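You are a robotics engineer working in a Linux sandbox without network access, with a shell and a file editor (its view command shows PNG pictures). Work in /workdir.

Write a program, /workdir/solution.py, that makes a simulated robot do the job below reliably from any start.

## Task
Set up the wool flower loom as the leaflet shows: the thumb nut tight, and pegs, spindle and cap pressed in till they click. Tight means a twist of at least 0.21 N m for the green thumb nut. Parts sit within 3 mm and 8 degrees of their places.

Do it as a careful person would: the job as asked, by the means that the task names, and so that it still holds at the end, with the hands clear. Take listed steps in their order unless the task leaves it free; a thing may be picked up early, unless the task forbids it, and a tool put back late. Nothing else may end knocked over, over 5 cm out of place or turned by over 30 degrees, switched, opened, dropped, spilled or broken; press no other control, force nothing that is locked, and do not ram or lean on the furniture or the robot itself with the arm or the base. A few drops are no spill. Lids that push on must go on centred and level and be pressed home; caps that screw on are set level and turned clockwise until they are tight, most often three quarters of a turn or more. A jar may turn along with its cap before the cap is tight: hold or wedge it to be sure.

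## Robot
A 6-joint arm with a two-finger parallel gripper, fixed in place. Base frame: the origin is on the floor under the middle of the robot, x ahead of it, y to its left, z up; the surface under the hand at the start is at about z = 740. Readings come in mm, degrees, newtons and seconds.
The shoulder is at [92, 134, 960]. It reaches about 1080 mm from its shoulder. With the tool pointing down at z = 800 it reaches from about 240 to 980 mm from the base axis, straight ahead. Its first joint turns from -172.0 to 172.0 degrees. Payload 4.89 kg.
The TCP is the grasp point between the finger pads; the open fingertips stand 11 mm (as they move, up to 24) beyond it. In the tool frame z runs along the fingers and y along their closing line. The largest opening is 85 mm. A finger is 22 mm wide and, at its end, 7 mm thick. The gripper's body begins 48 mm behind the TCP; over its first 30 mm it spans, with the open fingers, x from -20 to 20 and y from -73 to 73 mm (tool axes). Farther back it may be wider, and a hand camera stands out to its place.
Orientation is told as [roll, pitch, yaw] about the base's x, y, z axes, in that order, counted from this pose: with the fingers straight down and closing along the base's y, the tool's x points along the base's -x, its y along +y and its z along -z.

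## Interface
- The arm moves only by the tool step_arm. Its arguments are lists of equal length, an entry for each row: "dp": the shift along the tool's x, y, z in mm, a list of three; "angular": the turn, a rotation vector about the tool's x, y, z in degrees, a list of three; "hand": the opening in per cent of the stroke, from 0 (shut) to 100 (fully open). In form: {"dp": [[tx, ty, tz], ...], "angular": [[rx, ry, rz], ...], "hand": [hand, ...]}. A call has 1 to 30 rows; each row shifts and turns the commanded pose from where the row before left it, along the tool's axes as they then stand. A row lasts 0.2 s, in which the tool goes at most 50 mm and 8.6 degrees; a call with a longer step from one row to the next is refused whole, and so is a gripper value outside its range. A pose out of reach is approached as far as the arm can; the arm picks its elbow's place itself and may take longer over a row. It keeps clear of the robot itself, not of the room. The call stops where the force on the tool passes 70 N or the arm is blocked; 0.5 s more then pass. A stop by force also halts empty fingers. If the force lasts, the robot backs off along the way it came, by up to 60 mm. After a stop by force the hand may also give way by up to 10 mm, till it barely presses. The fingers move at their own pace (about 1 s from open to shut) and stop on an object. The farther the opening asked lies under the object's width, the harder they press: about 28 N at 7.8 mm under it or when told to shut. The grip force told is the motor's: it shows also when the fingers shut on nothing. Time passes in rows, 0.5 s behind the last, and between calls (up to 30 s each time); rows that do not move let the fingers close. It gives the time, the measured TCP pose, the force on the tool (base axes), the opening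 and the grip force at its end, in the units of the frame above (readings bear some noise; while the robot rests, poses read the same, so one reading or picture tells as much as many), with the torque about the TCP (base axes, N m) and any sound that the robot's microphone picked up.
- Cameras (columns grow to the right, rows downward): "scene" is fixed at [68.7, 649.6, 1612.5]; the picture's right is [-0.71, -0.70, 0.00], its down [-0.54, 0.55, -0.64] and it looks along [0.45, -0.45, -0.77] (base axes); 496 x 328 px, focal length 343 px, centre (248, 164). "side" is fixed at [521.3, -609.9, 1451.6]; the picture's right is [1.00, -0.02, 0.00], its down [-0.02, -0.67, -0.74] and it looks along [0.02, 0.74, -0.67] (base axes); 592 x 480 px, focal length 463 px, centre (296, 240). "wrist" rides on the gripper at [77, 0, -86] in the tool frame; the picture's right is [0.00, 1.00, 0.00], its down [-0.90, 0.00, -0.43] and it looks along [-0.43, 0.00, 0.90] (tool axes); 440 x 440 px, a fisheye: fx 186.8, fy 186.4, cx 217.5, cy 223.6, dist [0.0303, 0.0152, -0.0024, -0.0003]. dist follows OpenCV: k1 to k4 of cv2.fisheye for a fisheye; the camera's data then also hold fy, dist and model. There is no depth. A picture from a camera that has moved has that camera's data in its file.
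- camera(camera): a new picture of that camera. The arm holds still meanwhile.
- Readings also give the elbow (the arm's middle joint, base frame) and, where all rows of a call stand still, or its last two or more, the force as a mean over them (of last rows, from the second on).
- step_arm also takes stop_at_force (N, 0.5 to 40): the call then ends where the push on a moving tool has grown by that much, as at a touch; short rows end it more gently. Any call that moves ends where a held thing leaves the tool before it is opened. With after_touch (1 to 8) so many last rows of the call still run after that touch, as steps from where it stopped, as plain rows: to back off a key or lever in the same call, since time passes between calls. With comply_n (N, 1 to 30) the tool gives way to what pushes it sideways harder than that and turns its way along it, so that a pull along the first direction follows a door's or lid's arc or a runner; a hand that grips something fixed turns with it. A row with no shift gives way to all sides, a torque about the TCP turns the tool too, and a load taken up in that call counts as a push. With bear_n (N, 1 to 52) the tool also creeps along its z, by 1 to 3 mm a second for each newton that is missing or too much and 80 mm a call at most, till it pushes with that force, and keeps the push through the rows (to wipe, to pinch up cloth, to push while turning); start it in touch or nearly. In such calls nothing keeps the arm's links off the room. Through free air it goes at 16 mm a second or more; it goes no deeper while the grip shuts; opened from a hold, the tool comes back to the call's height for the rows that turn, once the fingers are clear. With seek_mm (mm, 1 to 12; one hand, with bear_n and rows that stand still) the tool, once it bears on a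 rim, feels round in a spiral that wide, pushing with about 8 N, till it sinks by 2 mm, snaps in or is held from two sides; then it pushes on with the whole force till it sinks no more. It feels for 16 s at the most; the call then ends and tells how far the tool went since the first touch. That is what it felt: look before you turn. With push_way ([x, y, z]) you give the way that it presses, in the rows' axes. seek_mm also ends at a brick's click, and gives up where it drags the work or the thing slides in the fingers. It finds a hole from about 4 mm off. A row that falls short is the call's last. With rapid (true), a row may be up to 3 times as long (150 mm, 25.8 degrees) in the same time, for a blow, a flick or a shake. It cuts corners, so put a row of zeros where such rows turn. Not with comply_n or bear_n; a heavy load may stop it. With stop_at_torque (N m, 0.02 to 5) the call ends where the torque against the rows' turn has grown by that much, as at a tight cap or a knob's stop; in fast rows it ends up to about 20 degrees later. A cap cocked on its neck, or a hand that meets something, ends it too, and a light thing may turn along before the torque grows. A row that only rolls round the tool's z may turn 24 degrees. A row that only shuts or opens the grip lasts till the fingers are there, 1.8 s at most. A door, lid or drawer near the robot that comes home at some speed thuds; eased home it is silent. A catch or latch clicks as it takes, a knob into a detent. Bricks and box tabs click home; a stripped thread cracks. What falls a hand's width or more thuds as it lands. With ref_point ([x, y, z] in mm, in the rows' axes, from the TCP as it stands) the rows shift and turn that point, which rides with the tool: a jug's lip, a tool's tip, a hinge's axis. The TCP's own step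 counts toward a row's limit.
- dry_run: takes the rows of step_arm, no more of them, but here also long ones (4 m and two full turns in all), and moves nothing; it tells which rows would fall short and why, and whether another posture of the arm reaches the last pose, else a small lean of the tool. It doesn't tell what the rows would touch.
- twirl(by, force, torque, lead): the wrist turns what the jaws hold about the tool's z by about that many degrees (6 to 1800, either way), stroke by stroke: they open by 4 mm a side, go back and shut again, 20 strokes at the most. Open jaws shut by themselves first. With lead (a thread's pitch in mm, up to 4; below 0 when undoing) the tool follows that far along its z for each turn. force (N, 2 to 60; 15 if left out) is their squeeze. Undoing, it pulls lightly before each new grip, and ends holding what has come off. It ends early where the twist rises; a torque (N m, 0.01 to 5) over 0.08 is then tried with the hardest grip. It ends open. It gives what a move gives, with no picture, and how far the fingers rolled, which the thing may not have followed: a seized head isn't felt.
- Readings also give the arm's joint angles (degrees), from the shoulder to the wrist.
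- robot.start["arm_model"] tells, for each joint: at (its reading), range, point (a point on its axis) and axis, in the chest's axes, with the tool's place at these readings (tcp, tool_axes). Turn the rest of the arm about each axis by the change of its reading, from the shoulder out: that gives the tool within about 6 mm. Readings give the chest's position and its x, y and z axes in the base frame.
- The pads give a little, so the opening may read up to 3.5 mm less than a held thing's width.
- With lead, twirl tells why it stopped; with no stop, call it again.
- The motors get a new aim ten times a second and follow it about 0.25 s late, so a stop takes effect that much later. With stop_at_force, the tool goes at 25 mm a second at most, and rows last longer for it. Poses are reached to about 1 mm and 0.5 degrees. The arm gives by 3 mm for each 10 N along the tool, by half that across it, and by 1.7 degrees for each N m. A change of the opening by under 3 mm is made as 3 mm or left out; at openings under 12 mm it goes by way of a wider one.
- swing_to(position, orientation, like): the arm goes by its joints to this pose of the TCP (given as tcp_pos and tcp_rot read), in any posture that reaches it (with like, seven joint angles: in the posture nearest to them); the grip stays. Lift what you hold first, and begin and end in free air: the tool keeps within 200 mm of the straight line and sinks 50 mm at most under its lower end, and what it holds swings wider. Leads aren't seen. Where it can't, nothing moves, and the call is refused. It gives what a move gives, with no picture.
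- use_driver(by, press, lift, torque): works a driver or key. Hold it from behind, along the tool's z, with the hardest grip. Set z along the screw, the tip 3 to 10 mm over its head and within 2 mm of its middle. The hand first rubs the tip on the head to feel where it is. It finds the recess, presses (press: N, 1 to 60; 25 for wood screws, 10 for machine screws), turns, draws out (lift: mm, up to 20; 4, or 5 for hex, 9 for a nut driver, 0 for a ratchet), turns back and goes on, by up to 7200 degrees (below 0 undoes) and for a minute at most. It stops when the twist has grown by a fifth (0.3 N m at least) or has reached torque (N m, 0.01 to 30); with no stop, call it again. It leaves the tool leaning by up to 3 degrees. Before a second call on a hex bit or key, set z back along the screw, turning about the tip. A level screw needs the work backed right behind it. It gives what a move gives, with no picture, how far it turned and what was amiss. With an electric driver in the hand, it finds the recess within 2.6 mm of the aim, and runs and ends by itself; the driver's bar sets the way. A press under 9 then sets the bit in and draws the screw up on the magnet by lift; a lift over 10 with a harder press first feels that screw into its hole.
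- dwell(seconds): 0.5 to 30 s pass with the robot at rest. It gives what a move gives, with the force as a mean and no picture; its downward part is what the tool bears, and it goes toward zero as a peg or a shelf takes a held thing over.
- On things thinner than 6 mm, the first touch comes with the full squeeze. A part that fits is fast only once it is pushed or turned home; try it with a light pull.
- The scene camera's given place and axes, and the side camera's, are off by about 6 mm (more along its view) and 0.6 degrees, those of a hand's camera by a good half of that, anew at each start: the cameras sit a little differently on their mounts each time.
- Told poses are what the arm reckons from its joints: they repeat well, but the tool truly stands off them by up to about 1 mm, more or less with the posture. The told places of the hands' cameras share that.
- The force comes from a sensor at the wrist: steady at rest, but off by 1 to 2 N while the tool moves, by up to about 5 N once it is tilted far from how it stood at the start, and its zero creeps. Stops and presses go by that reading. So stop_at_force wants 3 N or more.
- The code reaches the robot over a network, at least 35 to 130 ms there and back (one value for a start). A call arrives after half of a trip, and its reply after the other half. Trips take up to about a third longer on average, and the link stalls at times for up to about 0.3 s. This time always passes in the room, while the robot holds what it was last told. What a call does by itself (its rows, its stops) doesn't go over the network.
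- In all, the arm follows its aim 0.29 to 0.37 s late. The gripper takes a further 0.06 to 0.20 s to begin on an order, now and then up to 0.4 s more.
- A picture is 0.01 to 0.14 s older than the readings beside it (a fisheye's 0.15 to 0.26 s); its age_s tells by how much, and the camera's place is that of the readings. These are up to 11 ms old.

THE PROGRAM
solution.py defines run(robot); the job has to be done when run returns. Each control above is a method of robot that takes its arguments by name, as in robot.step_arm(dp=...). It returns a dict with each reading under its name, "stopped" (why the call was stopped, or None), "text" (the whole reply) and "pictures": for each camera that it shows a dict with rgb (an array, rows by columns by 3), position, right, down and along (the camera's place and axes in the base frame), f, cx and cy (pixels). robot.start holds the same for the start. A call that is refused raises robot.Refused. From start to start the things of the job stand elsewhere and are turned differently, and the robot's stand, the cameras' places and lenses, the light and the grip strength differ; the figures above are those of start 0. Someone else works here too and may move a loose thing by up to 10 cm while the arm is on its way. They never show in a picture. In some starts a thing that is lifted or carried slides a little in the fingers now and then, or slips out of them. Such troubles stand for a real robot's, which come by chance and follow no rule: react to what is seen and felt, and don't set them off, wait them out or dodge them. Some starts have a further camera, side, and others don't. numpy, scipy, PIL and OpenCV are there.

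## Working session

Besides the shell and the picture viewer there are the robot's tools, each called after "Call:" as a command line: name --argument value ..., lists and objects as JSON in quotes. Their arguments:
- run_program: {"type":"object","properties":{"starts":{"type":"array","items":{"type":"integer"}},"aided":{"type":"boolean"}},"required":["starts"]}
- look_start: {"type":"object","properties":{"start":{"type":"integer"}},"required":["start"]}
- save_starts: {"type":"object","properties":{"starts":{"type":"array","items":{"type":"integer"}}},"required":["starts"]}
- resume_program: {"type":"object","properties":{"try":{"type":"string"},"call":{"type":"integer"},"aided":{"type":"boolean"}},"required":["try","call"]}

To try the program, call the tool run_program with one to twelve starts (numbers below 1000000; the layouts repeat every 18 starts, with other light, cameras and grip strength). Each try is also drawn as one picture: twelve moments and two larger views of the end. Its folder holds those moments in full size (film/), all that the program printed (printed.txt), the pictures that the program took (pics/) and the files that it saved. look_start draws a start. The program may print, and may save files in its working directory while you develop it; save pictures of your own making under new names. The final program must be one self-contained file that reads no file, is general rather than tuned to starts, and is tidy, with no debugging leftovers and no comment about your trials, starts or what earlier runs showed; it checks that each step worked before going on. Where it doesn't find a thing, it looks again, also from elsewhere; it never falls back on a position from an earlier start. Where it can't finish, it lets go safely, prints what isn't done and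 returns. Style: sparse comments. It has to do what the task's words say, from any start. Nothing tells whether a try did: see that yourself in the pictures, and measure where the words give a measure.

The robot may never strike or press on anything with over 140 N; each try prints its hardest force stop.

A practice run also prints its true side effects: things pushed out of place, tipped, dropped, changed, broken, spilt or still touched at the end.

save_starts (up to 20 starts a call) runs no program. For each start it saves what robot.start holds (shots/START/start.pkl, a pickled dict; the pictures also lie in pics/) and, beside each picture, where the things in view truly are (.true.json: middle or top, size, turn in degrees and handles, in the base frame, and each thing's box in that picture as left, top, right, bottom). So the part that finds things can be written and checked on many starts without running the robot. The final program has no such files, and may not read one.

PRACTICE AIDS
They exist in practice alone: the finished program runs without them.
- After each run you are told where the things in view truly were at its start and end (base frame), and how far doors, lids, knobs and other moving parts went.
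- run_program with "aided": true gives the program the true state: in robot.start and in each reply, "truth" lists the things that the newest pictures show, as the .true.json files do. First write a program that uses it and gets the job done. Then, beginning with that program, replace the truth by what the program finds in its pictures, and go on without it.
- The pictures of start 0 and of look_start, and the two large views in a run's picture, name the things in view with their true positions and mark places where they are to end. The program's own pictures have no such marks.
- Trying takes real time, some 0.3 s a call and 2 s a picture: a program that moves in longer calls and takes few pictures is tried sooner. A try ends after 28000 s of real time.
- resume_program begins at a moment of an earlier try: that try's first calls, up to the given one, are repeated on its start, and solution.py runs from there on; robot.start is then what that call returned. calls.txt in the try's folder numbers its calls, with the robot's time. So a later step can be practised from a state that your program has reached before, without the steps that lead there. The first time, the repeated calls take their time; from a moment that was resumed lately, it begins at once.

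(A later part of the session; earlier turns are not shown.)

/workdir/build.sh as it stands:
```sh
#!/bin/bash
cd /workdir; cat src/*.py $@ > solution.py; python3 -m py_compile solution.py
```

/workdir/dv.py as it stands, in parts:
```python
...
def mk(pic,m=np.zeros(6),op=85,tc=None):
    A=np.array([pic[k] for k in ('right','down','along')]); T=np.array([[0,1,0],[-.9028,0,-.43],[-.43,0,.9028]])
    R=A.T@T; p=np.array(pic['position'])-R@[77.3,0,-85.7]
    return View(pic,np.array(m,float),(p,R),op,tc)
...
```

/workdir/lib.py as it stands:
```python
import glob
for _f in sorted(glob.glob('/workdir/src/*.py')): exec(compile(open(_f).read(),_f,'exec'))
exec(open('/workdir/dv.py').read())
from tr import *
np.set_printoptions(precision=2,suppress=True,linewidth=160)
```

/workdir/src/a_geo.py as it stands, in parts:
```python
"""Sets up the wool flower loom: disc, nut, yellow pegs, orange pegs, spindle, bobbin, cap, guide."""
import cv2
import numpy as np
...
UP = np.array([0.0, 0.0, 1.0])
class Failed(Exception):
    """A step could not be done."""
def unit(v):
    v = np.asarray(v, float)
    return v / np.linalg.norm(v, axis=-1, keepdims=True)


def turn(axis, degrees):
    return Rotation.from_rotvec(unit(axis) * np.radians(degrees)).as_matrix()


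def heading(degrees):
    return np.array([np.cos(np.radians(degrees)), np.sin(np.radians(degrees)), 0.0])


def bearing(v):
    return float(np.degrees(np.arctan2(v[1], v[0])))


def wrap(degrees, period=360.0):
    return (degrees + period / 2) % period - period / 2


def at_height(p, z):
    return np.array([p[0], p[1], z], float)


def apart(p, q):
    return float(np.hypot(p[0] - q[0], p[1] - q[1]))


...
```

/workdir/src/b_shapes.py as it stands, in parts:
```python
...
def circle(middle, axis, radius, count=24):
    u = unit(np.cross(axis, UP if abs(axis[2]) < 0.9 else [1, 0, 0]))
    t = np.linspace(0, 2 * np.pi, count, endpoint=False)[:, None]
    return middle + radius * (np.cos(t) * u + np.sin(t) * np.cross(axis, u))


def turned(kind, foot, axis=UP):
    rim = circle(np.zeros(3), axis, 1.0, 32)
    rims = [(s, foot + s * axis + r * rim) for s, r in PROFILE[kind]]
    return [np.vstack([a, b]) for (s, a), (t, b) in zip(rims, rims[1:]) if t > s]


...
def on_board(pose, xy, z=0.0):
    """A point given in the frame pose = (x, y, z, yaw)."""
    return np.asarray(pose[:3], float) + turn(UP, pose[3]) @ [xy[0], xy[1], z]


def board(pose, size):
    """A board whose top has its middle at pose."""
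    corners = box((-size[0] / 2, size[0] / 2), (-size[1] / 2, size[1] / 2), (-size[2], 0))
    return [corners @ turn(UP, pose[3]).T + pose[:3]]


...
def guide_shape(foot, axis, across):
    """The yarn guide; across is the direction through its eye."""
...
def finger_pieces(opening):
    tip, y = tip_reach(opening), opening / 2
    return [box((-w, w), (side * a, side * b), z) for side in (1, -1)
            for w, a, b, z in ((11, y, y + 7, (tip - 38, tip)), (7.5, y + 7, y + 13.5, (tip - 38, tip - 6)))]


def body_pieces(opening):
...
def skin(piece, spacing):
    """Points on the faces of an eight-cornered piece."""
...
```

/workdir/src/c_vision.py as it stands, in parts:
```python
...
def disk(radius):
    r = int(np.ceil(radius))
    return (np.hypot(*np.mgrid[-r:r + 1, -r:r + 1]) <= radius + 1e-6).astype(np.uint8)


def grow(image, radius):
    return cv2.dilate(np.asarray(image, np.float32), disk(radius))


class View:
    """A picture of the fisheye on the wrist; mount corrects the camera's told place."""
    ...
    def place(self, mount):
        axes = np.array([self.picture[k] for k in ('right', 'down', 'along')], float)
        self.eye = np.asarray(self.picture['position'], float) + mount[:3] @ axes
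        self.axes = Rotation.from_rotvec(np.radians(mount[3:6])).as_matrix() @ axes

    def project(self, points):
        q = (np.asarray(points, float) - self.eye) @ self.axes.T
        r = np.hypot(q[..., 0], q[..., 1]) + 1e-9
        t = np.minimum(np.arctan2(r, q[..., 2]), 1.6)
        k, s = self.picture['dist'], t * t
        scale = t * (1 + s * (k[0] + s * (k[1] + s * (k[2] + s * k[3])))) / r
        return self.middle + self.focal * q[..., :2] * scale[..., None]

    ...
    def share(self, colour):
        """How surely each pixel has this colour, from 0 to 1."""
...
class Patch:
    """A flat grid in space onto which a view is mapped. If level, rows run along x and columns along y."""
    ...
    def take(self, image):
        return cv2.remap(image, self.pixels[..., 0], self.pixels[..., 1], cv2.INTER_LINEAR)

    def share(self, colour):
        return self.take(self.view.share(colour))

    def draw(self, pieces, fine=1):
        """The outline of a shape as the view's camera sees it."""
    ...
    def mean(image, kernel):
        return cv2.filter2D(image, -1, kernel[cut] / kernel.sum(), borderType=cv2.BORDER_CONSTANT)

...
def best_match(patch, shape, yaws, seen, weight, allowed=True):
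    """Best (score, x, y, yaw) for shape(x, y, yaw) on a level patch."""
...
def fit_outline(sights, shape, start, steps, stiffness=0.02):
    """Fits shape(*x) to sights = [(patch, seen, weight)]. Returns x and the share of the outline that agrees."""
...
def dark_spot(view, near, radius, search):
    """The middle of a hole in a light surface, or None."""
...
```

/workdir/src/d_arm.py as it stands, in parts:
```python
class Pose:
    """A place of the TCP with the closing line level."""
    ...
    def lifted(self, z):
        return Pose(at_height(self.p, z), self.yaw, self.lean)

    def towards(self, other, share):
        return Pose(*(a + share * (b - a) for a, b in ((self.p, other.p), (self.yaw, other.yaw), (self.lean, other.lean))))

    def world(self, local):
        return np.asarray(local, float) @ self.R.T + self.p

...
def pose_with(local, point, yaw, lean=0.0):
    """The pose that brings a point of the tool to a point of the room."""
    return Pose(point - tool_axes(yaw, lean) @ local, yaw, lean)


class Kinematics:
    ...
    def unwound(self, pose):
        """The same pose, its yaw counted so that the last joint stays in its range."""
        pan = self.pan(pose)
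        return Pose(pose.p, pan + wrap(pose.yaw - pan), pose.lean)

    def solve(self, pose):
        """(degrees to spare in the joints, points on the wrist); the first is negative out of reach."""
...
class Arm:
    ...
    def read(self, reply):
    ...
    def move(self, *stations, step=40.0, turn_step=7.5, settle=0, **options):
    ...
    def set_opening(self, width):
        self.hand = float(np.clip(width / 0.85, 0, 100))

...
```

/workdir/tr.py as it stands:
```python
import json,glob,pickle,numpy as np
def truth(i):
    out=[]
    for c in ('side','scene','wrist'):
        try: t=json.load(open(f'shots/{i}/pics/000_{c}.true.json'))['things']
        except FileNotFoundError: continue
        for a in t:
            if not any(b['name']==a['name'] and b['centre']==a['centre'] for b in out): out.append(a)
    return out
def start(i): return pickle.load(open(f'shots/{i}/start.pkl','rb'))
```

View /workdir/v/a.png

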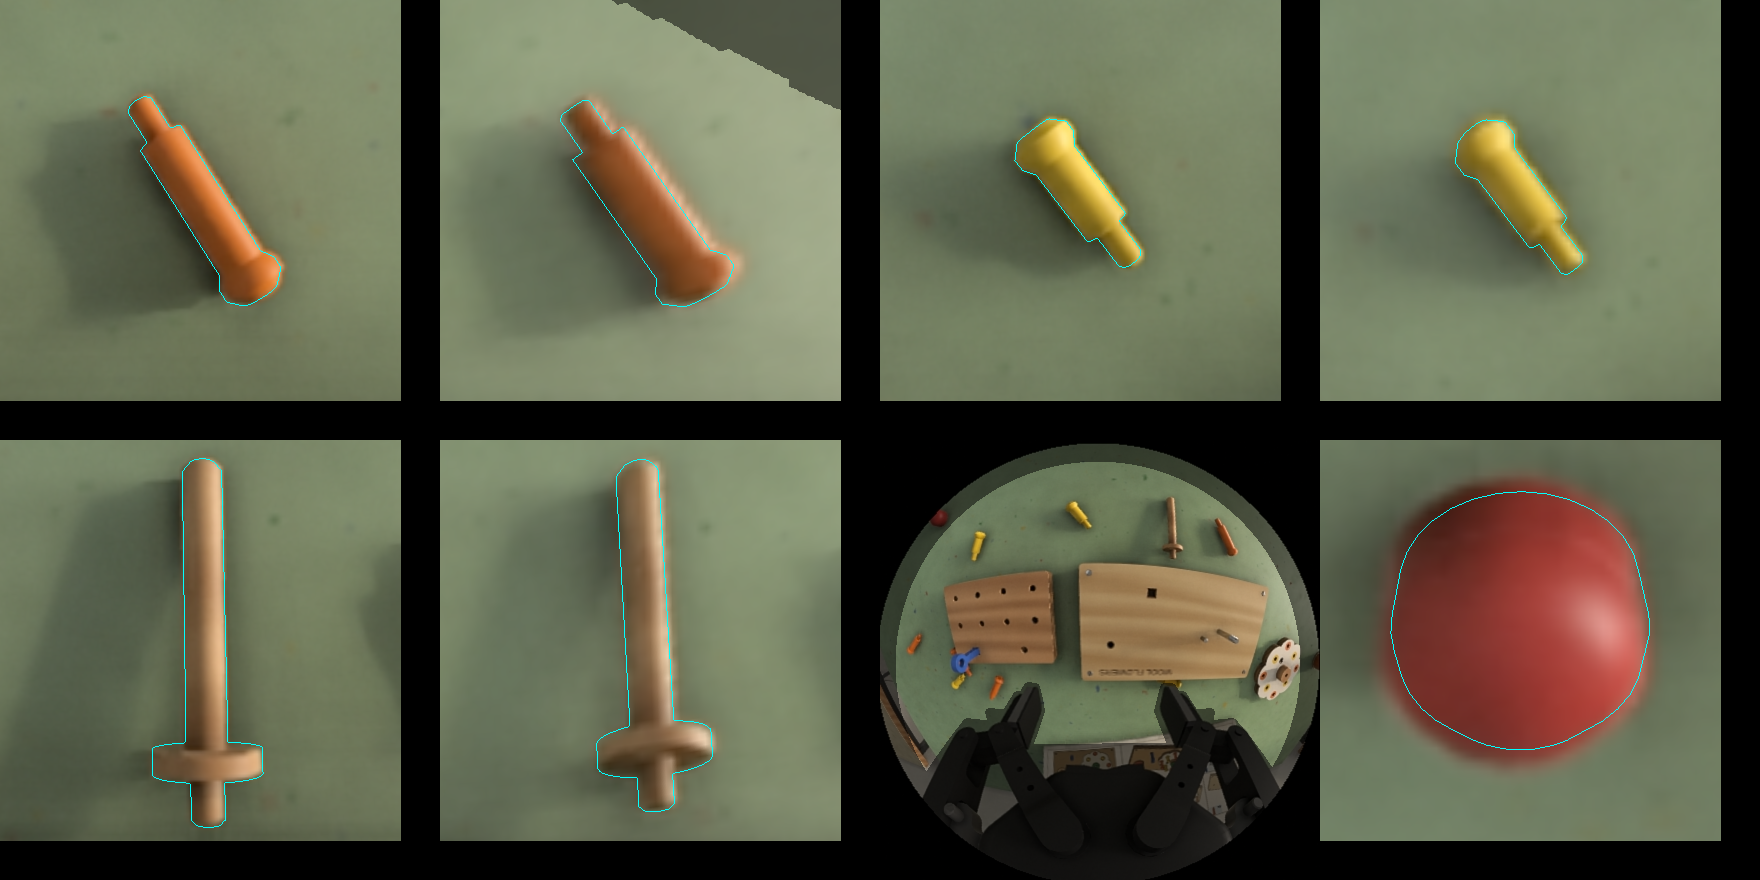

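```bash
cd /workdir; cat > src/e_room.py <<'E'
GRID_ORIGIN, GRID_SHAPE = np.array([200.0, -560.0]), (950, 1620)
# Small parts on the map: the height at which their outline lies, and their full height.
CLUTTER = {'yellow': (7, 16), 'orange': (7, 16), 'spindle': (9, 26), 'nut': (11, 17), 'cap': (10, 21)}
LABEL = {kind: i + 1 for i, kind in enumerate(CLUTTER)}


def cells_of(points):
    return np.clip(np.round(np.asarray(points)[..., :2] - GRID_ORIGIN).astype(int), 0, np.array(GRID_SHAPE) - 1)


def stamp(raster, points, value):
    hull = cv2.convexHull(np.round((points[:, 1::-1] - GRID_ORIGIN[::-1]) * 16).astype(np.int32))
    cv2.fillConvexPoly(raster, hull, float(value), cv2.LINE_8, 4)


def white_share(view):
    table = np.median(view.light[(view.share('table') > 0.9) & (view.clear > 0)])
    return view.share('grey') * np.clip(view.light / table * 4 - 2.2, 0, 1).astype(np.float32)


def flat_disc(radius, z):
    return lambda x, y, yaw: [circle(np.array([x, y, z]), UP, radius)]


class Room:
    """Where things were last seen."""

    def __init__(self):
        self.table = 740.0
        self.base = self.block = self.leaflet = None
        self.big = {}
        self.fitted = []
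        self.labels = np.zeros(GRID_SHAPE, np.uint8)
        self.stale = False

    def boards(self):
        return [board(pose, size)[0] for pose, size in ((self.base, BASE_SIZE), (self.block, BLOCK_SIZE)) if pose is not None]

    def solids(self, without=()):
        """All that is known by its shape."""
        pieces = [] if 'boards' in without else self.boards()
        if self.base is not None:
            for xy, radius, height in ((BOLT, 4, BOLT_HEIGHT), (BOLT + INDEX_RADIUS * heading(INDEX_ANGLE)[:2], 3, 13)):
                pieces.append(np.vstack([circle(on_board(self.base, xy, z), UP, radius) for z in (0, height)]))
        for kind, foot in list(self.big.items()) + self.fitted:
            if kind not in without:
                pieces += guide_shape(foot[:3], UP, heading(foot[3])) if kind == 'guide' else turned(kind, foot[:3])
        return pieces

    def leaflet_pieces(self):
        if self.leaflet is None:
            return []
        half = LEAFLET_WIDTH / 2 + 10
        steps = [box((depth - 6, LEAFLET_DEPTH), (-half, half), (0, min(2 * depth + 30, LEAFLET_HEIGHT)))
                 for depth in range(0, 135, 15)]
        return [s @ turn(UP, self.leaflet[3]).T + self.leaflet[:3] for s in steps]

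    def relief(self, without=(), erase=()):
        """Heights of all that stands on the table, less the named things and the shapes to erase."""
        heights = np.zeros(GRID_SHAPE, np.float32)
        for piece in sorted(self.solids(without) + self.leaflet_pieces(), key=lambda p: p[:, 2].max()):
            stamp(heights, piece, piece[:, 2].max() - self.table)
        clutter = np.array([0] + [top for _, top in CLUTTER.values()], np.float32)[self.labels]
        if len(erase):
            clutter[self.footprint(erase, 3.5)] = 0
        return Relief(np.maximum(heights, clutter), self.table)

    @staticmethod
    def footprint(pieces, margin):
        mask = np.zeros(GRID_SHAPE, np.float32)
        for piece in pieces:
            stamp(mask, piece, 1)
        return grow(mask, margin) > 0

    def spots(self, kind):
        """Places where something of this part's colour lies, the likeliest first."""
        count, _, stats, middles = cv2.connectedComponentsWithStats((self.labels == LABEL[kind]).astype(np.uint8))
        order = sorted(range(1, count), key=lambda i: -stats[i, cv2.CC_STAT_AREA])
        return [at_height(middles[i, ::-1] + GRID_ORIGIN, self.table) for i in order if stats[i, cv2.CC_STAT_AREA] > 45]

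    def mosaic(self, views, image, z):
        """One level picture of the table from several views."""
        total = seen = 0
        for view in views:
            patch = Patch(view, [680, 250, z], (360, 720), 2.5)
            weight = patch.clear * unit(view.eye - patch.points)[..., 2] ** 8
            total, seen = total + weight, seen + weight * patch.take(image(view))
        return patch, (seen / (total + 1e-9)).astype(np.float32), (total > 0.002).astype(np.float32)

    def read_survey(self, views):
        self.labels[:] = 0
        self.block = None
        for name, size in (('base', BASE_SIZE), ('block', BLOCK_SIZE)):
            if getattr(self, name) is None:
                z = self.table + size[2]
                patch, wood, known = self.mosaic(views, lambda v: v.share('wood'), z)
                taken = grow(patch.draw([b[1::2] for b in self.boards()]), 4)
                score, x, y, yaw = best_match(patch, lambda x, y, a: board([x, y, z, a], (*size[:2], 0)),
                                              range(-90, 90, 3), wood * (1 - taken), known)
                if score > 0.45:
                    setattr(self, name, np.array([x, y, z, yaw]))
                    self.fit_board(name, sorted(views, key=lambda v: apart(v.eye, (x, y)))[:2])
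        self.find_leaflet(views)
        mounted = [kind for kind, _ in self.fitted]
        for kind, image, radius, height, least in (('disc', white_share, 66, DISC_THICK, 0.15),
                                                   ('bobbin', lambda v: v.share('wood'), 23, 60, 0.35),
                                                   ('guide', lambda v: v.share('blue'), 7, 68, 0.0)):
            self.big.pop(kind, None)
            if kind not in mounted:
                patch, seen, known = self.mosaic(views, image, self.table + height)
                allowed = self.footprint(self.leaflet_pieces() + (self.boards() if kind == 'bobbin' else []), 1) == 0
                if kind == 'bobbin' and 'disc' in self.big:
                    allowed &= ~self.footprint(turned('disc', self.big['disc'][:3]), 1)
                score, x, y, _ = best_match(patch, flat_disc(radius, self.table + height), [0], seen, known,
                                            allowed[tuple(np.moveaxis(cells_of(patch.points), -1, 0))])
                if score > least:
                    self.big[kind] = np.array([x, y, self.table + (8 if kind == 'guide' else 0), self.guide_yaw()])
        nearest = np.zeros(GRID_SHAPE, np.float32)
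        for view in views:
            self.read_clutter(view, 1.25, nearest)
        self.stale = False

    def guide_yaw(self):
        return 90.0 if self.block is None else self.block[3] + 90

    def find_leaflet(self, views):
        patch, white, known = self.mosaic(views, white_share, self.table)
        score, x, y, yaw = best_match(patch, lambda x, y, a: board([x, y, self.table, a], (24, LEAFLET_WIDTH, 0)),
                                      range(-40, 41, 2), white * (patch.points[..., 0] > 600), known,
                                      patch.points[..., 0] < 1010)
        if score > -0.1:
            self.leaflet = np.array([*(np.array([x, y, self.table]) - 14 * heading(yaw)), yaw])

    def fit_board(self, name, views):
        """Fits a board's outline from its last pose; returns how well it agrees."""
        pose, size = getattr(self, name), BASE_SIZE if name == 'base' else BLOCK_SIZE
        other = [b for b in self.boards() if apart(b.mean(0), pose) > 1] + self.solids(['boards'])
        sights = []
        for view in views:
            patch = Patch(view, pose[:3], np.hypot(*size[:2]) / 2 + 15, 1.5)
            parts = sum(patch.share(c) for c in ('orange', 'yellow', 'red', 'blue'))
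            steep = unit(view.eye - patch.points)[..., 2] > 0.5
            weight = patch.clear * steep * (1 - np.clip(grow(patch.draw(other) + parts, 2), 0, 1))
            sights.append((patch, patch.share('wood'), weight))
        (x, y, yaw), agrees = fit_outline(sights, lambda x, y, a: board([x, y, pose[2], a], size), pose[[0, 1, 3]], (1.2, 1.2, 0.8), 0.5)
        setattr(self, name, np.array([x, y, pose[2], yaw]))
        return agrees

    def read_clutter(self, view, cone, nearest=None):
        """Renews the map of small parts where the view looks down steeply enough."""
        radius = cone * (view.eye[2] - self.table)
        middle = np.round(view.eye[:2])
        found, sure = 0, None
        for kind, (level, _) in CLUTTER.items():
            patch = Patch(view, at_height(middle, self.table + level), radius, 1.0)
            hidden = grow(patch.draw(self.solids() + self.leaflet_pieces()), 1 + radius / 70 if kind == 'spindle' else 1) > 0
            mask = (patch.share(COLOUR_OF[kind]) > 0.5) & (patch.clear > 0.9)
            if kind == 'spindle':
                mask = cv2.morphologyEx((mask & ~hidden & (grow(found > 0, 2) == 0)).astype(np.uint8), cv2.MORPH_OPEN, disk(2.5)) > 0
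            else:
                mask &= patch.draw(self.solids(['boards']) + self.leaflet_pieces()) == 0
                mask = cv2.morphologyEx(mask.astype(np.uint8), cv2.MORPH_OPEN, disk(1.5)) > 0
            found = np.where(mask, LABEL[kind], found)
            sure = ~hidden & (patch.clear > 0.9) if sure is None else sure
        steep = unit(view.eye - patch.points)[..., 2]
        cells = tuple(np.moveaxis(cells_of(patch.points), -1, 0))
        renew = (sure | (found > 0)) & (steep > 1 / np.hypot(1, cone))
        if nearest is not None:
            renew &= steep > nearest[cells]
            nearest[cells] = np.where(renew, steep, nearest[cells])
        self.labels[cells] = np.where(renew, found, self.labels[cells])


class Relief:
    """Heights above the table, for checking what the hand would touch."""

    def __init__(self, heights, table):
        self.table = table
        self.grown = {0: heights}

    def under(self, points, margin):
        if margin not in self.grown:
            kernel = disk(margin) if margin < 7 else np.ones((2 * margin + 1,) * 2, np.uint8)
            self.grown[margin] = cv2.dilate(self.grown[0], kernel)
        cells = cells_of(points)
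        return self.grown[margin][cells[..., 0], cells[..., 1]]

    def gap(self, points, margin, ground=True):
        """The least height of the points above what lies within margin of them."""
        under = self.under(points, margin)
        gaps = points[:, 2] - self.table - under
        return float(np.min(gaps if ground else gaps[under > 0], initial=1e3))


E
cat > src/f_eye.py <<'E'
SURVEY_HEIGHT = 215
WRIST_SKIN = np.vstack([skin(piece, 12) for piece in WRIST_PIECES])


@lru_cache(maxsize=None)
def hand_skin(opening):
    return (np.vstack([skin(piece, 3) for piece in finger_pieces(opening)]),
            np.vstack([skin(piece, 6) for piece in body_pieces(opening)]))


class Worker:
    """Getting about the table and looking at it."""

    def __init__(self, robot):
        self.robot = robot
        self.arm = Arm(robot)
        self.room = Room()
        self.mount = np.zeros(6)
        self.table_colour = None
        self.load = np.zeros((0, 3))

    def snap(self):
        picture = self.robot.camera(camera='wrist')['pictures']['wrist']
        return View(picture, self.mount, (self.arm.p, self.arm.R), self.arm.opening, self.table_colour)

    def fits(self, pose, opening, relief, margin, air=0.0):
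        """Whether the arm reaches the pose with the fingers margin away from things, and all of it air above them."""
        spare, wrist = self.arm.kin.solve(pose)
        if spare < 0:
            return False
        fingers, body = hand_skin(round(opening))
        wide = max(margin, 4)
        return (relief.gap(pose.world(fingers), margin, air > 0) > max(air, 1)
                and relief.gap(pose.world(body), wide) > max(air, 3)
                and relief.gap(pose.world(WRIST_SKIN), wide + 4) > max(air, 6)
                and relief.gap(wrist, 50) > 60)

    def open_way(self, stations, relief, air):
        opening = max(self.arm.opening, self.arm.hand * 0.85) if not len(self.load) else self.arm.opening
        for a, b in zip(stations, stations[1:]):
            count = int(max(np.linalg.norm(b.p - a.p) / 15, abs(b.yaw - a.yaw) / 6, abs(b.lean - a.lean) / 6)) + 1
            for i in range(count + 1):
                pose = a.towards(b, i / count)
                if not self.fits(pose, opening, relief, 12, air) or relief.gap(pose.world(self.load), 12) < air:
                    return False
        return True

    def travel(self, goal, air=15, settle=2):
        """Goes up, across and down to the goal, as low as is safe."""
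        arm, relief = self.arm, self.room.relief()
        here, goal = arm.aim, arm.kin.unwound(goal)
        middle = here.towards(goal, 0.5)
        radius = np.hypot(*middle.p[:2])
        inner = Pose(middle.p * np.clip(radius, 560, 780) / radius, middle.yaw)
        ways = [[here, goal], [here, inner, goal], [here, Pose(inner.p, here.yaw), Pose(inner.p, goal.yaw), goal]]
        low = min(here.p[2], goal.p[2])
        for z in np.arange(low, max(here.p[2], goal.p[2], self.room.table + 330) + 12, 12):
            for way in ways:
                way = [s.lifted(max(z, s.p[2]) if s is here or s is goal else z) for s in way]
                if self.open_way(way, relief, air):
                    step, turn_step = (25, 6) if len(self.load) else (45, 8)
                    if not arm.move(way[0], way[0], *way[1:], way[-1], goal, step=step, turn_step=turn_step, settle=settle):
                        raise Failed('the arm was stopped on its way: %s' % arm.stopped)
                    return
        raise Failed('no free way for the arm')

    def vantage(self, point, height, yaw=None):
        """A free pose with the camera above the point, or as nearly so as the arm reaches."""
        relief, out = self.room.relief(), bearing(point)
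        wish = self.arm.aim.yaw if yaw is None else yaw
        for back, lean, rise in ((0, 0, 0), (0, 0, 30), (0, 20, 20), (50, 20, 20), (100, 25, 20), (160, 30, 30), (0, 0, 120)):
            yaws = sorted(out + np.arange(-150, 151, 30), key=lambda a: abs(a - wish)) if lean == 0 else [out]
            for a in yaws:
                eye = at_height(point, self.room.table + height + rise) - back * heading(out)
                pose = self.arm.kin.unwound(pose_with(CAMERA, eye, a, lean))
                if self.fits(pose, 85, relief, 12, 16):
                    return pose
        raise Failed('no place to look from')

    def survey(self, again=0):
        """Looks over the whole table; each repeat looks from other places."""
        shift = [(0, 0), (-110, 125), (90, -100), (-60, -110)][again % 4]
        places = [(690 + shift[0], y + shift[1]) for y in (-130, 120, 370, 620)]
        self.arm.set_opening(85)
        views = []
        for x, y in places if self.arm.p[1] < 250 else places[::-1]:
            scale = min(1.0, 900 / np.hypot(x, y))
            self.travel(Pose([x * scale, y, self.room.table + SURVEY_HEIGHT], 0), air=40)
            views.append(self.snap())
        if self.table_colour is None:
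            self.table_colour = np.median([v.table_colour for v in views], 0)
        self.room.read_survey(views)
        return views

    def hole_places(self, name, pose):
        holes = [(GUIDE_HOLE, 5.8), (SPINDLE_HOLE, 4.4)] if name == 'base' else [(xy, 4.0) for xy in BLOCK_HOLES]
        return [(xy, radius, on_board(pose, xy)) for xy, radius in holes]

    def holes_seen(self, view, name, pose, search):
        near = [h for h in self.hole_places(name, pose) if unit(view.eye - h[2])[2] > 0.72]
        spots = [(xy, dark_spot(view, place, radius, search)) for xy, radius, place in near]
        return [(xy, view.project(spot)) for xy, spot in spots if spot is not None]

    def calibrate(self, survey):
        """Finds how the camera truly sits on the hand, and the boards' exact poses, from their holes."""
        room = self.room
        names = ['base'] + ['block'] * (room.block is not None)
        for name in names:
            pose = getattr(room, name)
            ways = [pose, np.array([*pose[:3], wrap(pose[3] + 180)])]
            setattr(room, name, max(ways, key=lambda p: sum(len(self.holes_seen(v, name, p, 14)) for v in survey)))
        aim = on_board(room.base, (-10, -100))
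        out = self.arm.kin.pan(Pose(aim, 0))
        views = []
        for yaw, lean, height in ((0, 25, 180), (0, -30, 160), (90, 25, 180), (150, 0, 175), (60, 0, 175),
                                  (-30, 0, 175), (-120, 0, 175), (-90, 25, 180), (-90, -30, 160)):
            eye = aim + height * UP - height * np.tan(np.radians(lean + (8 if lean else 0))) * heading(out + yaw)
            for rise in range(0, 100, 15):
                pose = pose_with(CAMERA, eye + rise * UP, out + yaw, lean)
                if self.fits(pose, 85, room.relief(), 12, 16):
                    self.travel(pose)
                    views.append(self.snap())
                    break
        self.adjust(views, names)
        return views

    def adjust(self, views, names):
        room = self.room
        x = np.concatenate([self.mount, [0]] + [getattr(room, name)[[0, 1, 3]] for name in names])

        def poses(x):
            return [np.array([a, b, getattr(room, name)[2] + x[6], yaw]) for name, (a, b, yaw) in zip(names, x[7:].reshape(-1, 3))]

        def misfit(x):
            for view in views:
                view.place(x[:6])
            boards = poses(x)
            errors = [(view.project(on_board(boards[k], xy)) - pixel) / 0.25 for view, k, xy, pixel in marks]
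            return np.concatenate(errors + [x[:7] / [4, 4, 4, 0.5, 0.5, 0.5, 1.5], (x[7:] - first) / 30])

        first = x[7:].copy()
        for search in (13, 4):
            marks = [(view, k, xy, pixel) for view in views for k, pose in enumerate(poses(x))
                     for xy, pixel in self.holes_seen(view, names[k], pose, search)]
            if sum(k == 0 for _, k, _, _ in marks) < 8:
                raise Failed("the base's holes are not found")
            result = least_squares(misfit, x, loss='soft_l1')
            x = result.x
            misfit(x)
        self.mount = x[:6]
        for name, pose in zip(names, poses(x)):
            setattr(room, name, pose)
        room.table += x[6]
        return result, marks


E
sed -i 's/^import cv2$/from functools import lru_cache\n\nimport cv2/' src/a_geo.py
cat > dbg.py <<'E'

import pickle, time, traceback
_snap=Worker.snap; _n=[0]
def log(*a):
    with open('log.txt','a') as f: print(*[np.round(x,2).tolist() if isinstance(x,(np.ndarray,float,np.floating)) else x for x in a],file=f)
def snap(self):
    v=_snap(self); _n[0]+=1
    import sys
    pickle.dump(dict(picture=v.picture,tool=v.tool,opening=v.opening,mount=self.mount,tc=self.table_colour,who=sys._getframe(1).f_code.co_name,truth=self.arm.reply.get('truth')),open('v%03d.pkl'%_n[0],'wb'))
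    return v
Worker.snap=snap
E
cat > x1.py <<'E'
def run(robot):
    w=Worker(robot)
    s=w.survey(); log(w.room.base,w.room.block,w.room.leaflet,w.room.big)
    v=w.calibrate(s); log(w.mount,w.room.base,w.room.block,w.room.table,len(v))
E
./build.sh dbg.py x1.py; cat > t5.py <<'E'
from lib import *
import time
for i in (0,3,6,7):
    v=mk(start(i)['pictures']['wrist']); r=Room(); t=time.time(); r.read_survey([v]); print(i,r.base,r.block,r.leaflet,r.big,time.time()-t)
    print([(k,len(r.spots(k))) for k in CLUTTER])
E
python3 t5.py
```

```text
0 [601.12 196.1  762.     0.61] [593.79 -66.05 760.     0.4 ] [816.31 292.09 740.    12.  ] {'disc': array([892.5, 535. , 740. ,  90.4]), 'bobbin': array([830. , 127.5, 740. ,  90.4]), 'guide': array([ 635. , -107.5,  748. ,   90.4])} 3.0358164310455322
[('yellow', 4), ('orange', 6), ('spindle', 18), ('nut', 0), ('cap', 1)]
3 [600.19 295.17 762.     0.  ] [589.51  33.82 760.    -0.22] [818.64 270.55 740.     8.  ] {'disc': array([ 580.  , -375.  ,  740.  ,   89.78]), 'bobbin': array([ 807.5 , -372.5 ,  740.  ,   89.78]), 'guide': array([632.5 ,  -7.5 , 748.  ,  89.78])} 2.877620220184326
[('yellow', 4), ('orange', 4), ('spindle', 10), ('nut', 0), ('cap', 1)]
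6 [655.83 246.47 762.    -0.82] [643.22 -22.31 760.    -0.86] [888.51 254.51 740.     2.  ] {'disc': array([ 490.  , -442.5 ,  740.  ,   89.14]), 'bobbin': array([842.5 , 572.5 , 740.  ,  89.14]), 'guide': array([685.  , -65.  , 748.  ,  89.14])} 2.907938003540039
[('yellow', 4), ('orange', 4), ('spindle', 23), ('nut', 0), ('cap', 1)]
7 [654.7  350.2  762.    -0.47] [571.32  62.89 760.   -30.6 ] [866.08 386.04 740.     6.  ] {'disc': array([ 435. , -325. ,  740. ,   59.4]), 'bobbin': array([867.5, 222.5, 740. ,  59.4]), 'guide': array([585. ,   7.5, 748. ,  59.4])} 2.8227384090423584
[('yellow', 3), ('orange', 3), ('spindle', 13), ('nut', 1), ('cap', 0)]
```

```bash
cd /workdir; python3 - <<'E'
s=open('src/e_room.py').read()
s=s.replace("""        self.labels = np.zeros(GRID_SHAPE, np.uint8)
        self.stale""","""        self.labels = np.zeros(GRID_SHAPE, np.uint8)
        self.top = None
        self.stale""")
s=s.replace("""        self.block = None
        for name, size in""","""        self.block = None
        patch, green, known = self.mosaic(views, lambda v: v.share('table'), self.table)
        green = cv2.morphologyEx((green * known > 0.7).astype(np.uint8), cv2.MORPH_OPEN, disk(6)) > 0
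        self.top = self.footprint([patch.points[green]], 0) | (False if self.top is None else self.top)
        for name, size in""")
s=s.replace("""                allowed = self.footprint(self.leaflet_pieces() + (self.boards() if kind == 'bobbin' else []), 1) == 0
""","""                allowed = ~self.footprint(self.leaflet_pieces() + (self.boards() if kind == 'bobbin' else []), 1)
                allowed &= ndimage.minimum_filter(self.top, 2 * radius)
""")
s=s.replace("np.where(renew, found, self.labels[cells])","np.where(renew & self.top[cells], found, self.labels[cells])")
open('src/e_room.py','w').write(s)
E
./build.sh dbg.py x1.py
```

```text
(no output)
```

Call:
run_program --starts '[0,3,6,7,10,15]'

```text
start 0: the program ran to its end; ended at 45 s after 26 calls; force stops 0; side effects: none; picture: runs/008_start0/film.png
truly, at the start (base frame, mm): white petal disc middle [456.0, 354.0, 755.0], turned 20.0 degrees; orange wool bobbin middle [471.0, 615.0, 770.0], turned 29.0 degrees; blue yarn guide middle [637.0, -110.0, 782.0], turned -90.0 degrees; green thumb nut middle [655.0, 496.0, 748.0], turned -70.0 degrees; orange loom peg middle [465.0, 19.0, 747.0], turned 75.0 degrees; orange loom peg middle [506.0, 92.0, 747.0], turned -101.0 degrees; orange loom peg middle [637.0, -232.0, 747.0], turned -141.0 degrees; orange loom peg middle [524.0, 38.0, 747.0], turned -132.0 degrees; yellow loom peg middle [712.0, 110.0, 747.0], turned 47.0 degrees; yellow loom peg middle [558.0, 38.0, 747.0], turned -130.0 degrees; yellow loom peg middle [688.0, -160.0, 747.0], turned -36.0 degrees; yellow loom peg middle [560.0, -265.0, 747.0], turned -167.0 degrees; wooden spindle middle [524.0, -204.0, 750.0], turned -121.0 degrees; red spindle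 cap middle [715.0, 4.0, 750.0], turned -5.0 degrees; peg block middle [595.0, -68.0, 750.0], turned -90.0 degrees
truly, at the end (base frame, mm): white petal disc middle [456.0, 354.0, 755.0], turned 20.0 degrees; orange wool bobbin middle [471.0, 615.0, 770.0], turned 29.0 degrees; blue yarn guide middle [637.0, -110.0, 782.0], turned -90.0 degrees; green thumb nut middle [655.0, 496.0, 748.0], turned -70.0 degrees; orange loom peg middle [465.0, 19.0, 747.0], turned 75.0 degrees; orange loom peg middle [506.0, 92.0, 747.0], turned -101.0 degrees; orange loom peg middle [637.0, -232.0, 747.0], turned -141.0 degrees; orange loom peg middle [524.0, 38.0, 747.0], turned -132.0 degrees; yellow loom peg middle [712.0, 110.0, 747.0], turned 47.0 degrees; yellow loom peg middle [558.0, 38.0, 747.0], turned -130.0 degrees; yellow loom peg middle [688.0, -160.0, 747.0], turned -36.0 degrees; yellow loom peg middle [560.0, -265.0, 747.0], turned -167.0 degrees; wooden spindle middle [524.0, -204.0, 750.0], turned -121.0 degrees; red spindle cap middle [715.0, 4.0, 750.0], turned -5.0 degrees; peg block middle [595.0, -68.0, 750.0], turned -90.0 degrees; leaflet middle [915.0, 312.0, 873.0], turned -78.0 degrees

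start 3: the program ran to its end; ended at 44 s after 26 calls; force stops 0; side effects: none; picture: runs/008_start3/film.png
truly, at the start (base frame, mm): white petal disc middle [680.0, 561.0, 755.0], turned -173.0 degrees; orange wool bobbin middle [655.0, 738.0, 770.0], turned -140.0 degrees; blue yarn guide middle [637.0, -10.0, 782.0], turned -90.0 degrees; green thumb nut middle [456.0, 657.0, 748.0], turned -123.0 degrees; orange loom peg middle [621.0, -178.0, 747.0], turned 122.0 degrees; orange loom peg middle [465.0, 358.0, 747.0], turned -147.0 degrees; orange loom peg middle [662.0, -60.0, 747.0], turned -54.0 degrees; orange loom peg middle [714.0, -2.0, 747.0], turned 40.0 degrees; yellow loom peg middle [460.0, 154.0, 747.0], turned 105.0 degrees; yellow loom peg middle [482.0, 8.0, 747.0], turned 43.0 degrees; yellow loom peg middle [698.0, 294.0, 747.0], turned -17.0 degrees; yellow loom peg middle [700.0, -81.0, 747.0], turned 57.0 degrees; wooden spindle middle [469.0, 272.0, 750.0], turned 89.0 degrees; red spindle cap middle [418.0, -65.0, 750.0], turned 95.0 degrees; peg block middle [595.0, 32.0, 750.0], turned -90.0 degrees; leaflet middle [925.0, 287.0, 873.0], turned -82.0 degrees
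truly, at the end (base frame, mm): white petal disc middle [680.0, 561.0, 755.0], turned -173.0 degrees; orange wool bobbin middle [655.0, 738.0, 770.0], turned -140.0 degrees; blue yarn guide middle [637.0, -10.0, 782.0], turned -90.0 degrees; green thumb nut middle [456.0, 657.0, 748.0], turned -123.0 degrees; orange loom peg middle [621.0, -178.0, 747.0], turned 122.0 degrees; orange loom peg middle [465.0, 358.0, 747.0], turned -147.0 degrees; orange loom peg middle [662.0, -60.0, 747.0], turned -54.0 degrees; orange loom peg middle [714.0, -2.0, 747.0], turned 40.0 degrees; yellow loom peg middle [460.0, 154.0, 747.0], turned 105.0 degrees; yellow loom peg middle [482.0, 8.0, 747.0], turned 43.0 degrees; yellow loom peg middle [698.0, 294.0, 747.0], turned -17.0 degrees; yellow loom peg middle [700.0, -81.0, 747.0], turned 57.0 degrees; wooden spindle middle [469.0, 272.0, 750.0], turned 89.0 degrees; red spindle cap middle [418.0, -65.0, 750.0], turned 95.0 degrees; peg block middle [595.0, 32.0, 750.0], turned -90.0 degrees; leaflet middle [925.0, 287.0, 873.0], turned -82.0 degrees

start 6: the program ran to its end; ended at 46 s after 26 calls; force stops 0; side effects: none; picture: runs/008_start6/film.png
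truly, at the start (base frame, mm): white petal disc middle [578.0, 511.0, 755.0], turned 147.0 degrees; orange wool bobbin middle [841.0, 582.0, 770.0], turned -45.0 degrees; blue yarn guide middle [687.0, -60.0, 782.0], turned -90.0 degrees; green thumb nut middle [866.0, 653.0, 748.0], turned 150.0 degrees; orange loom peg middle [780.0, 279.0, 747.0], turned -130.0 degrees; orange loom peg middle [719.0, -26.0, 747.0], turned -102.0 degrees; orange loom peg middle [633.0, -223.0, 747.0], turned -135.0 degrees; orange loom peg middle [647.0, -124.0, 747.0], turned 55.0 degrees; yellow loom peg middle [567.0, 188.0, 747.0], turned 14.0 degrees; yellow loom peg middle [558.0, 135.0, 747.0], turned -137.0 degrees; yellow loom peg middle [742.0, -136.0, 747.0], turned -33.0 degrees; yellow loom peg middle [543.0, -11.0, 747.0], turned -98.0 degrees; wooden spindle middle [801.0, 111.0, 750.0], turned -96.0 degrees; red spindle cap middle [770.0, -62.0, 750.0], turned -72.0 degrees; peg block middle [645.0, -18.0, 750.0], turned -90.0 degrees
truly, at the end (base frame, mm): white petal disc middle [578.0, 511.0, 755.0], turned 147.0 degrees; orange wool bobbin middle [841.0, 582.0, 770.0], turned -45.0 degrees; blue yarn guide middle [687.0, -60.0, 782.0], turned -90.0 degrees; green thumb nut middle [866.0, 653.0, 748.0], turned 150.0 degrees; orange loom peg middle [780.0, 279.0, 747.0], turned -130.0 degrees; orange loom peg middle [719.0, -26.0, 747.0], turned -102.0 degrees; orange loom peg middle [633.0, -223.0, 747.0], turned -135.0 degrees; orange loom peg middle [647.0, -124.0, 747.0], turned 55.0 degrees; yellow loom peg middle [567.0, 188.0, 747.0], turned 14.0 degrees; yellow loom peg middle [558.0, 135.0, 747.0], turned -137.0 degrees; yellow loom peg middle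 [543.0, -11.0, 747.0], turned -98.0 degrees; wooden spindle middle [801.0, 111.0, 750.0], turned -96.0 degrees; red spindle cap middle [770.0, -62.0, 750.0], turned -72.0 degrees; peg block middle [645.0, -18.0, 750.0], turned -90.0 degrees; leaflet middle [980.0, 269.0, 873.0], turned -86.0 degrees

start 7: the program ran to its end; ended at 45 s after 26 calls; force stops 0; side effects: none; picture: runs/008_start7/film.png
truly, at the start (base frame, mm): white petal disc middle [705.0, 631.0, 755.0], turned 157.0 degrees; orange wool bobbin middle [465.0, 809.0, 770.0], turned 31.0 degrees; blue yarn guide middle [586.0, 1.0, 782.0], turned -121.0 degrees; green thumb nut middle [397.0, 614.0, 748.0], turned -165.0 degrees; orange loom peg middle [544.0, 291.0, 747.0], turned 85.0 degrees; orange loom peg middle [533.0, 378.0, 747.0], turned 89.0 degrees; orange loom peg middle [798.0, 123.0, 747.0], turned 122.0 degrees; orange loom peg middle [788.0, 16.0, 747.0], turned -84.0 degrees; yellow loom peg middle [759.0, -9.0, 747.0], turned 57.0 degrees; yellow loom peg middle [698.0, 193.0, 747.0], turned 61.0 degrees; yellow loom peg middle [546.0, 352.0, 747.0], turned 168.0 degrees; yellow loom peg middle [558.0, -118.0, 747.0], turned -116.0 degrees; wooden spindle middle [774.0, 427.0, 750.0], turned -108.0 degrees; red spindle cap middle [825.0, -122.0, 750.0], turned 120.0 degrees; peg block middle [571.0, 59.0, 750.0], turned -121.0 degrees
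truly, at the end (base frame, mm): white petal disc middle [705.0, 631.0, 755.0], turned 157.0 degrees; orange wool bobbin middle [465.0, 809.0, 770.0], turned 31.0 degrees; blue yarn guide middle [586.0, 1.0, 782.0], turned -121.0 degrees; green thumb nut middle [397.0, 614.0, 748.0], turned -165.0 degrees; orange loom peg middle [544.0, 291.0, 747.0], turned 85.0 degrees; orange loom peg middle [533.0, 378.0, 747.0], turned 89.0 degrees; orange loom peg middle [798.0, 123.0, 747.0], turned 122.0 degrees; orange loom peg middle [788.0, 16.0, 747.0], turned -84.0 degrees; yellow loom peg middle [759.0, -9.0, 747.0], turned 57.0 degrees; yellow loom peg middle [698.0, 193.0, 747.0], turned 61.0 degrees; yellow loom peg middle [546.0, 352.0, 747.0], turned 168.0 degrees; yellow loom peg middle [558.0, -118.0, 747.0], turned -116.0 degrees; wooden spindle middle [774.0, 427.0, 750.0], turned -108.0 degrees; red spindle cap middle [825.0, -122.0, 750.0], turned 120.0 degrees; peg block middle [571.0, 59.0, 750.0], turned -121.0 degrees; leaflet middle [965.0, 393.0, 873.0], turned -83.0 degrees

start 10: the program ran to its end; ended at 42 s after 24 calls; force stops 0; side effects: none; picture: runs/008_start10/film.png
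truly, at the start (base frame, mm): white petal disc middle [869.0, 472.0, 755.0], turned 160.0 degrees; orange wool bobbin middle [677.0, 468.0, 770.0], turned -134.0 degrees; blue yarn guide middle [779.0, -74.0, 782.0], turned -88.0 degrees; green thumb nut middle [787.0, 735.0, 748.0], turned 137.0 degrees; orange loom peg middle [661.0, -159.0, 747.0], turned -25.0 degrees; orange loom peg middle [608.0, 197.0, 747.0], turned -154.0 degrees; orange loom peg middle [729.0, 62.0, 747.0], turned -100.0 degrees; orange loom peg middle [825.0, 40.0, 747.0], turned 33.0 degrees; yellow loom peg middle [660.0, 4.0, 747.0], turned 144.0 degrees; yellow loom peg middle [642.0, 255.0, 747.0], turned 89.0 degrees; yellow loom peg middle [788.0, -197.0, 747.0], turned -166.0 degrees; yellow loom peg middle [857.0, -53.0, 747.0], turned 99.0 degrees; wooden spindle middle [566.0, 97.0, 750.0], turned -81.0 degrees; red spindle cap middle [750.0, -174.0, 750.0], turned 1.0 degrees; peg block middle [735.0, -33.0, 750.0], turned -88.0 degrees
truly, at the end (base frame, mm): white petal disc middle [869.0, 472.0, 755.0], turned 160.0 degrees; orange wool bobbin middle [677.0, 468.0, 770.0], turned -134.0 degrees; blue yarn guide middle [779.0, -74.0, 782.0], turned -88.0 degrees; green thumb nut middle [787.0, 735.0, 748.0], turned 137.0 degrees; orange loom peg middle [661.0, -159.0, 747.0], turned -25.0 degrees; orange loom peg middle [608.0, 197.0, 747.0], turned -154.0 degrees; orange loom peg middle [729.0, 62.0, 747.0], turned -100.0 degrees; orange loom peg middle [825.0, 40.0, 747.0], turned 33.0 degrees; yellow loom peg middle [660.0, 4.0, 747.0], turned 144.0 degrees; yellow loom peg middle [642.0, 255.0, 747.0], turned 89.0 degrees; yellow loom peg middle [788.0, -197.0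, 747.0], turned -166.0 degrees; yellow loom peg middle [857.0, -53.0, 747.0], turned 99.0 degrees; wooden spindle middle [566.0, 97.0, 750.0], turned -81.0 degrees; red spindle cap middle [750.0, -174.0, 750.0], turned 1.0 degrees; peg block middle [735.0, -33.0, 750.0], turned -88.0 degrees; leaflet middle [1054.0, 139.0, 873.0], turned -102.0 degrees

start 15: the program ran to its end; ended at 45 s after 26 calls; force stops 0; side effects: none; picture: runs/008_start15/film.png
truly, at the start (base frame, mm): white petal disc middle [665.0, 481.0, 755.0], turned 38.0 degrees; orange wool bobbin middle [563.0, 721.0, 770.0], turned 127.0 degrees; blue yarn guide middle [637.0, -60.0, 782.0], turned -90.0 degrees; green thumb nut middle [451.0, 299.0, 748.0], turned -102.0 degrees; orange loom peg middle [668.0, -5.0, 747.0], turned -96.0 degrees; orange loom peg middle [670.0, -150.0, 747.0], turned 54.0 degrees; orange loom peg middle [702.0, -48.0, 747.0], turned -52.0 degrees; orange loom peg middle [707.0, -90.0, 747.0], turned -2.0 degrees; yellow loom peg middle [477.0, -111.0, 747.0], turned -46.0 degrees; yellow loom peg middle [631.0, -118.0, 747.0], turned 42.0 degrees; yellow loom peg middle [731.0, 91.0, 747.0], turned 46.0 degrees; yellow loom peg middle [559.0, 87.0, 747.0], turned -93.0 degrees; wooden spindle middle [718.0, 32.0, 750.0], turned -144.0 degrees; red spindle cap middle [611.0, -179.0, 750.0], turned 177.0 degrees; peg block middle [595.0, -18.0, 750.0], turned -90.0 degrees; leaflet middle [887.0, 224.0, 873.0], turned -89.0 degrees
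truly, at the end (base frame, mm): white petal disc middle [665.0, 481.0, 755.0], turned 38.0 degrees; orange wool bobbin middle [563.0, 721.0, 770.0], turned 127.0 degrees; blue yarn guide middle [637.0, -60.0, 782.0], turned -90.0 degrees; green thumb nut middle [451.0, 299.0, 748.0], turned -102.0 degrees; orange loom peg middle [668.0, -5.0, 747.0], turned -96.0 degrees; orange loom peg middle [670.0, -150.0, 747.0], turned 54.0 degrees; orange loom peg middle [702.0, -48.0, 747.0], turned -52.0 degrees; orange loom peg middle [707.0, -90.0, 747.0], turned -2.0 degrees; yellow loom peg middle [477.0, -111.0, 747.0], turned -46.0 degrees; yellow loom peg middle [731.0, 91.0, 747.0], turned 46.0 degrees; yellow loom peg middle [559.0, 87.0, 747.0], turned -93.0 degrees; wooden spindle middle [718.0, 32.0, 750.0], turned -144.0 degrees; red spindle cap middle [611.0, -179.0, 750.0], turned 177.0 degrees; peg block middle [595.0, -18.0, 750.0], turned -90.0 degrees; leaflet middle [887.0, 224.0, 873.0], turned -89.0 degrees
```

```bash
cd /workdir; for d in $(ls -d runs/* | tail -6); do echo $d; cat $d/log.txt | sed 's/array//g; s/  */ /g' | cut -c1-330; done
```

```text
runs/008_start0
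[604.45, 199.01, 762.0, 0.4] [595.54, -67.56, 760.0, 0.2] [943.81, 292.09, 740.0, 12.0] {'disc': ([897.5 , 472.5 , 740. , 90.20041761]), 'bobbin': ([475. , 612.5 , 740. , 90.20041761]), 'guide': ([ 635. , -110. , 748. , 90.20041761])}
[0.25, 0.62, -3.83, 0.19, 0.01, -0.2] [603.81, 200.73, 760.65, 0.22] [594.76, -67.22, 758.65, 0.23] 738.65 9
runs/008_start10
[757.87, 248.25, 762.0, -0.03] [738.15, -35.53, 760.0, 1.59] [968.92, 158.39, 740.0, -14.0] {'disc': ([872.5 , 470. , 740. , 91.59445016]), 'bobbin': ([677.5 , 465. , 740. , 91.59445016]), 'guide': ([782.5 , -75. , 748. , 91.59445016])}
[1.53, 1.05, 0.54, -0.52, -0.15, -0.14] [755.73, 250.93, 761.59, -0.11] [735.21, -31.84, 759.59, 1.59] 739.59 8
runs/008_start15
[604.95, 246.78, 762.0, 0.17] [595.62, -21.48, 760.0, -0.27] [898.51, 214.51, 740.0, 2.0] {'disc': ([882.5 , 390. , 740. , 89.72645017]), 'bobbin': ([562.5 , 717.5 , 740. , 89.72645017]), 'guide': ([635. , -65. , 748. , 89.72645017])}
[2.55, -0.62, -1.7, 0.23, -0.5, 0.2] [604.69, 251.95, 761.1, 0.33] [596.04, -16.11, 759.1, 0.18] 739.1 9
runs/008_start3
[602.38, 298.78, 762.0, -0.11] [592.29, 31.6, 760.0, -0.35] [948.58, 263.54, 740.0, 6.0] {'disc': ([920. , 412.5 , 740. , 89.65129798]), 'bobbin': ([650. , 732.5 , 740. , 89.65129798]), 'guide': ([632.5 , -12.5 , 748. , 89.65129798])}
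[-3.0, 4.75, -3.92, -0.03, -0.26, -0.45] [605.11, 299.81, 760.79, -0.44] [592.85, 31.87, 758.79, -0.49] 738.79 9
runs/008_start6
[654.26, 248.04, 762.0, -0.47] [643.72, -19.27, 760.0, -0.76] [886.01, 264.51, 740.0, 2.0] {'disc': ([577.5 , 510. , 740. , 89.23649916]), 'bobbin': ([837.5 , 577.5 , 740. , 89.23649916]), 'guide': ([685. , -62.5 , 748. , 89.23649916])}
[1.09, -1.33, 3.35, 0.13, -0.19, 0.45] [654.66, 250.19, 760.91, -0.18] [643.67, -17.78, 758.91, -0.29] 738.91 9
runs/008_start7
[656.7, 350.91, 762.0, -0.22] [573.46, 62.02, 760.0, -30.6] [868.58, 386.04, 740.0, 6.0] {'disc': ([705. , 632.5 , 740. , 59.40235672]), 'bobbin': ([872.5 , 215. , 740. , 59.40235672]), 'guide': ([587.5 , 5. , 748. , 59.40235672])}
[-4.83, -0.64, -4.19, 0.03, -0.07, -0.26] [655.31, 349.81, 761.54, -0.25] [570.09, 59.25, 759.54, -30.73] 739.54 9
```

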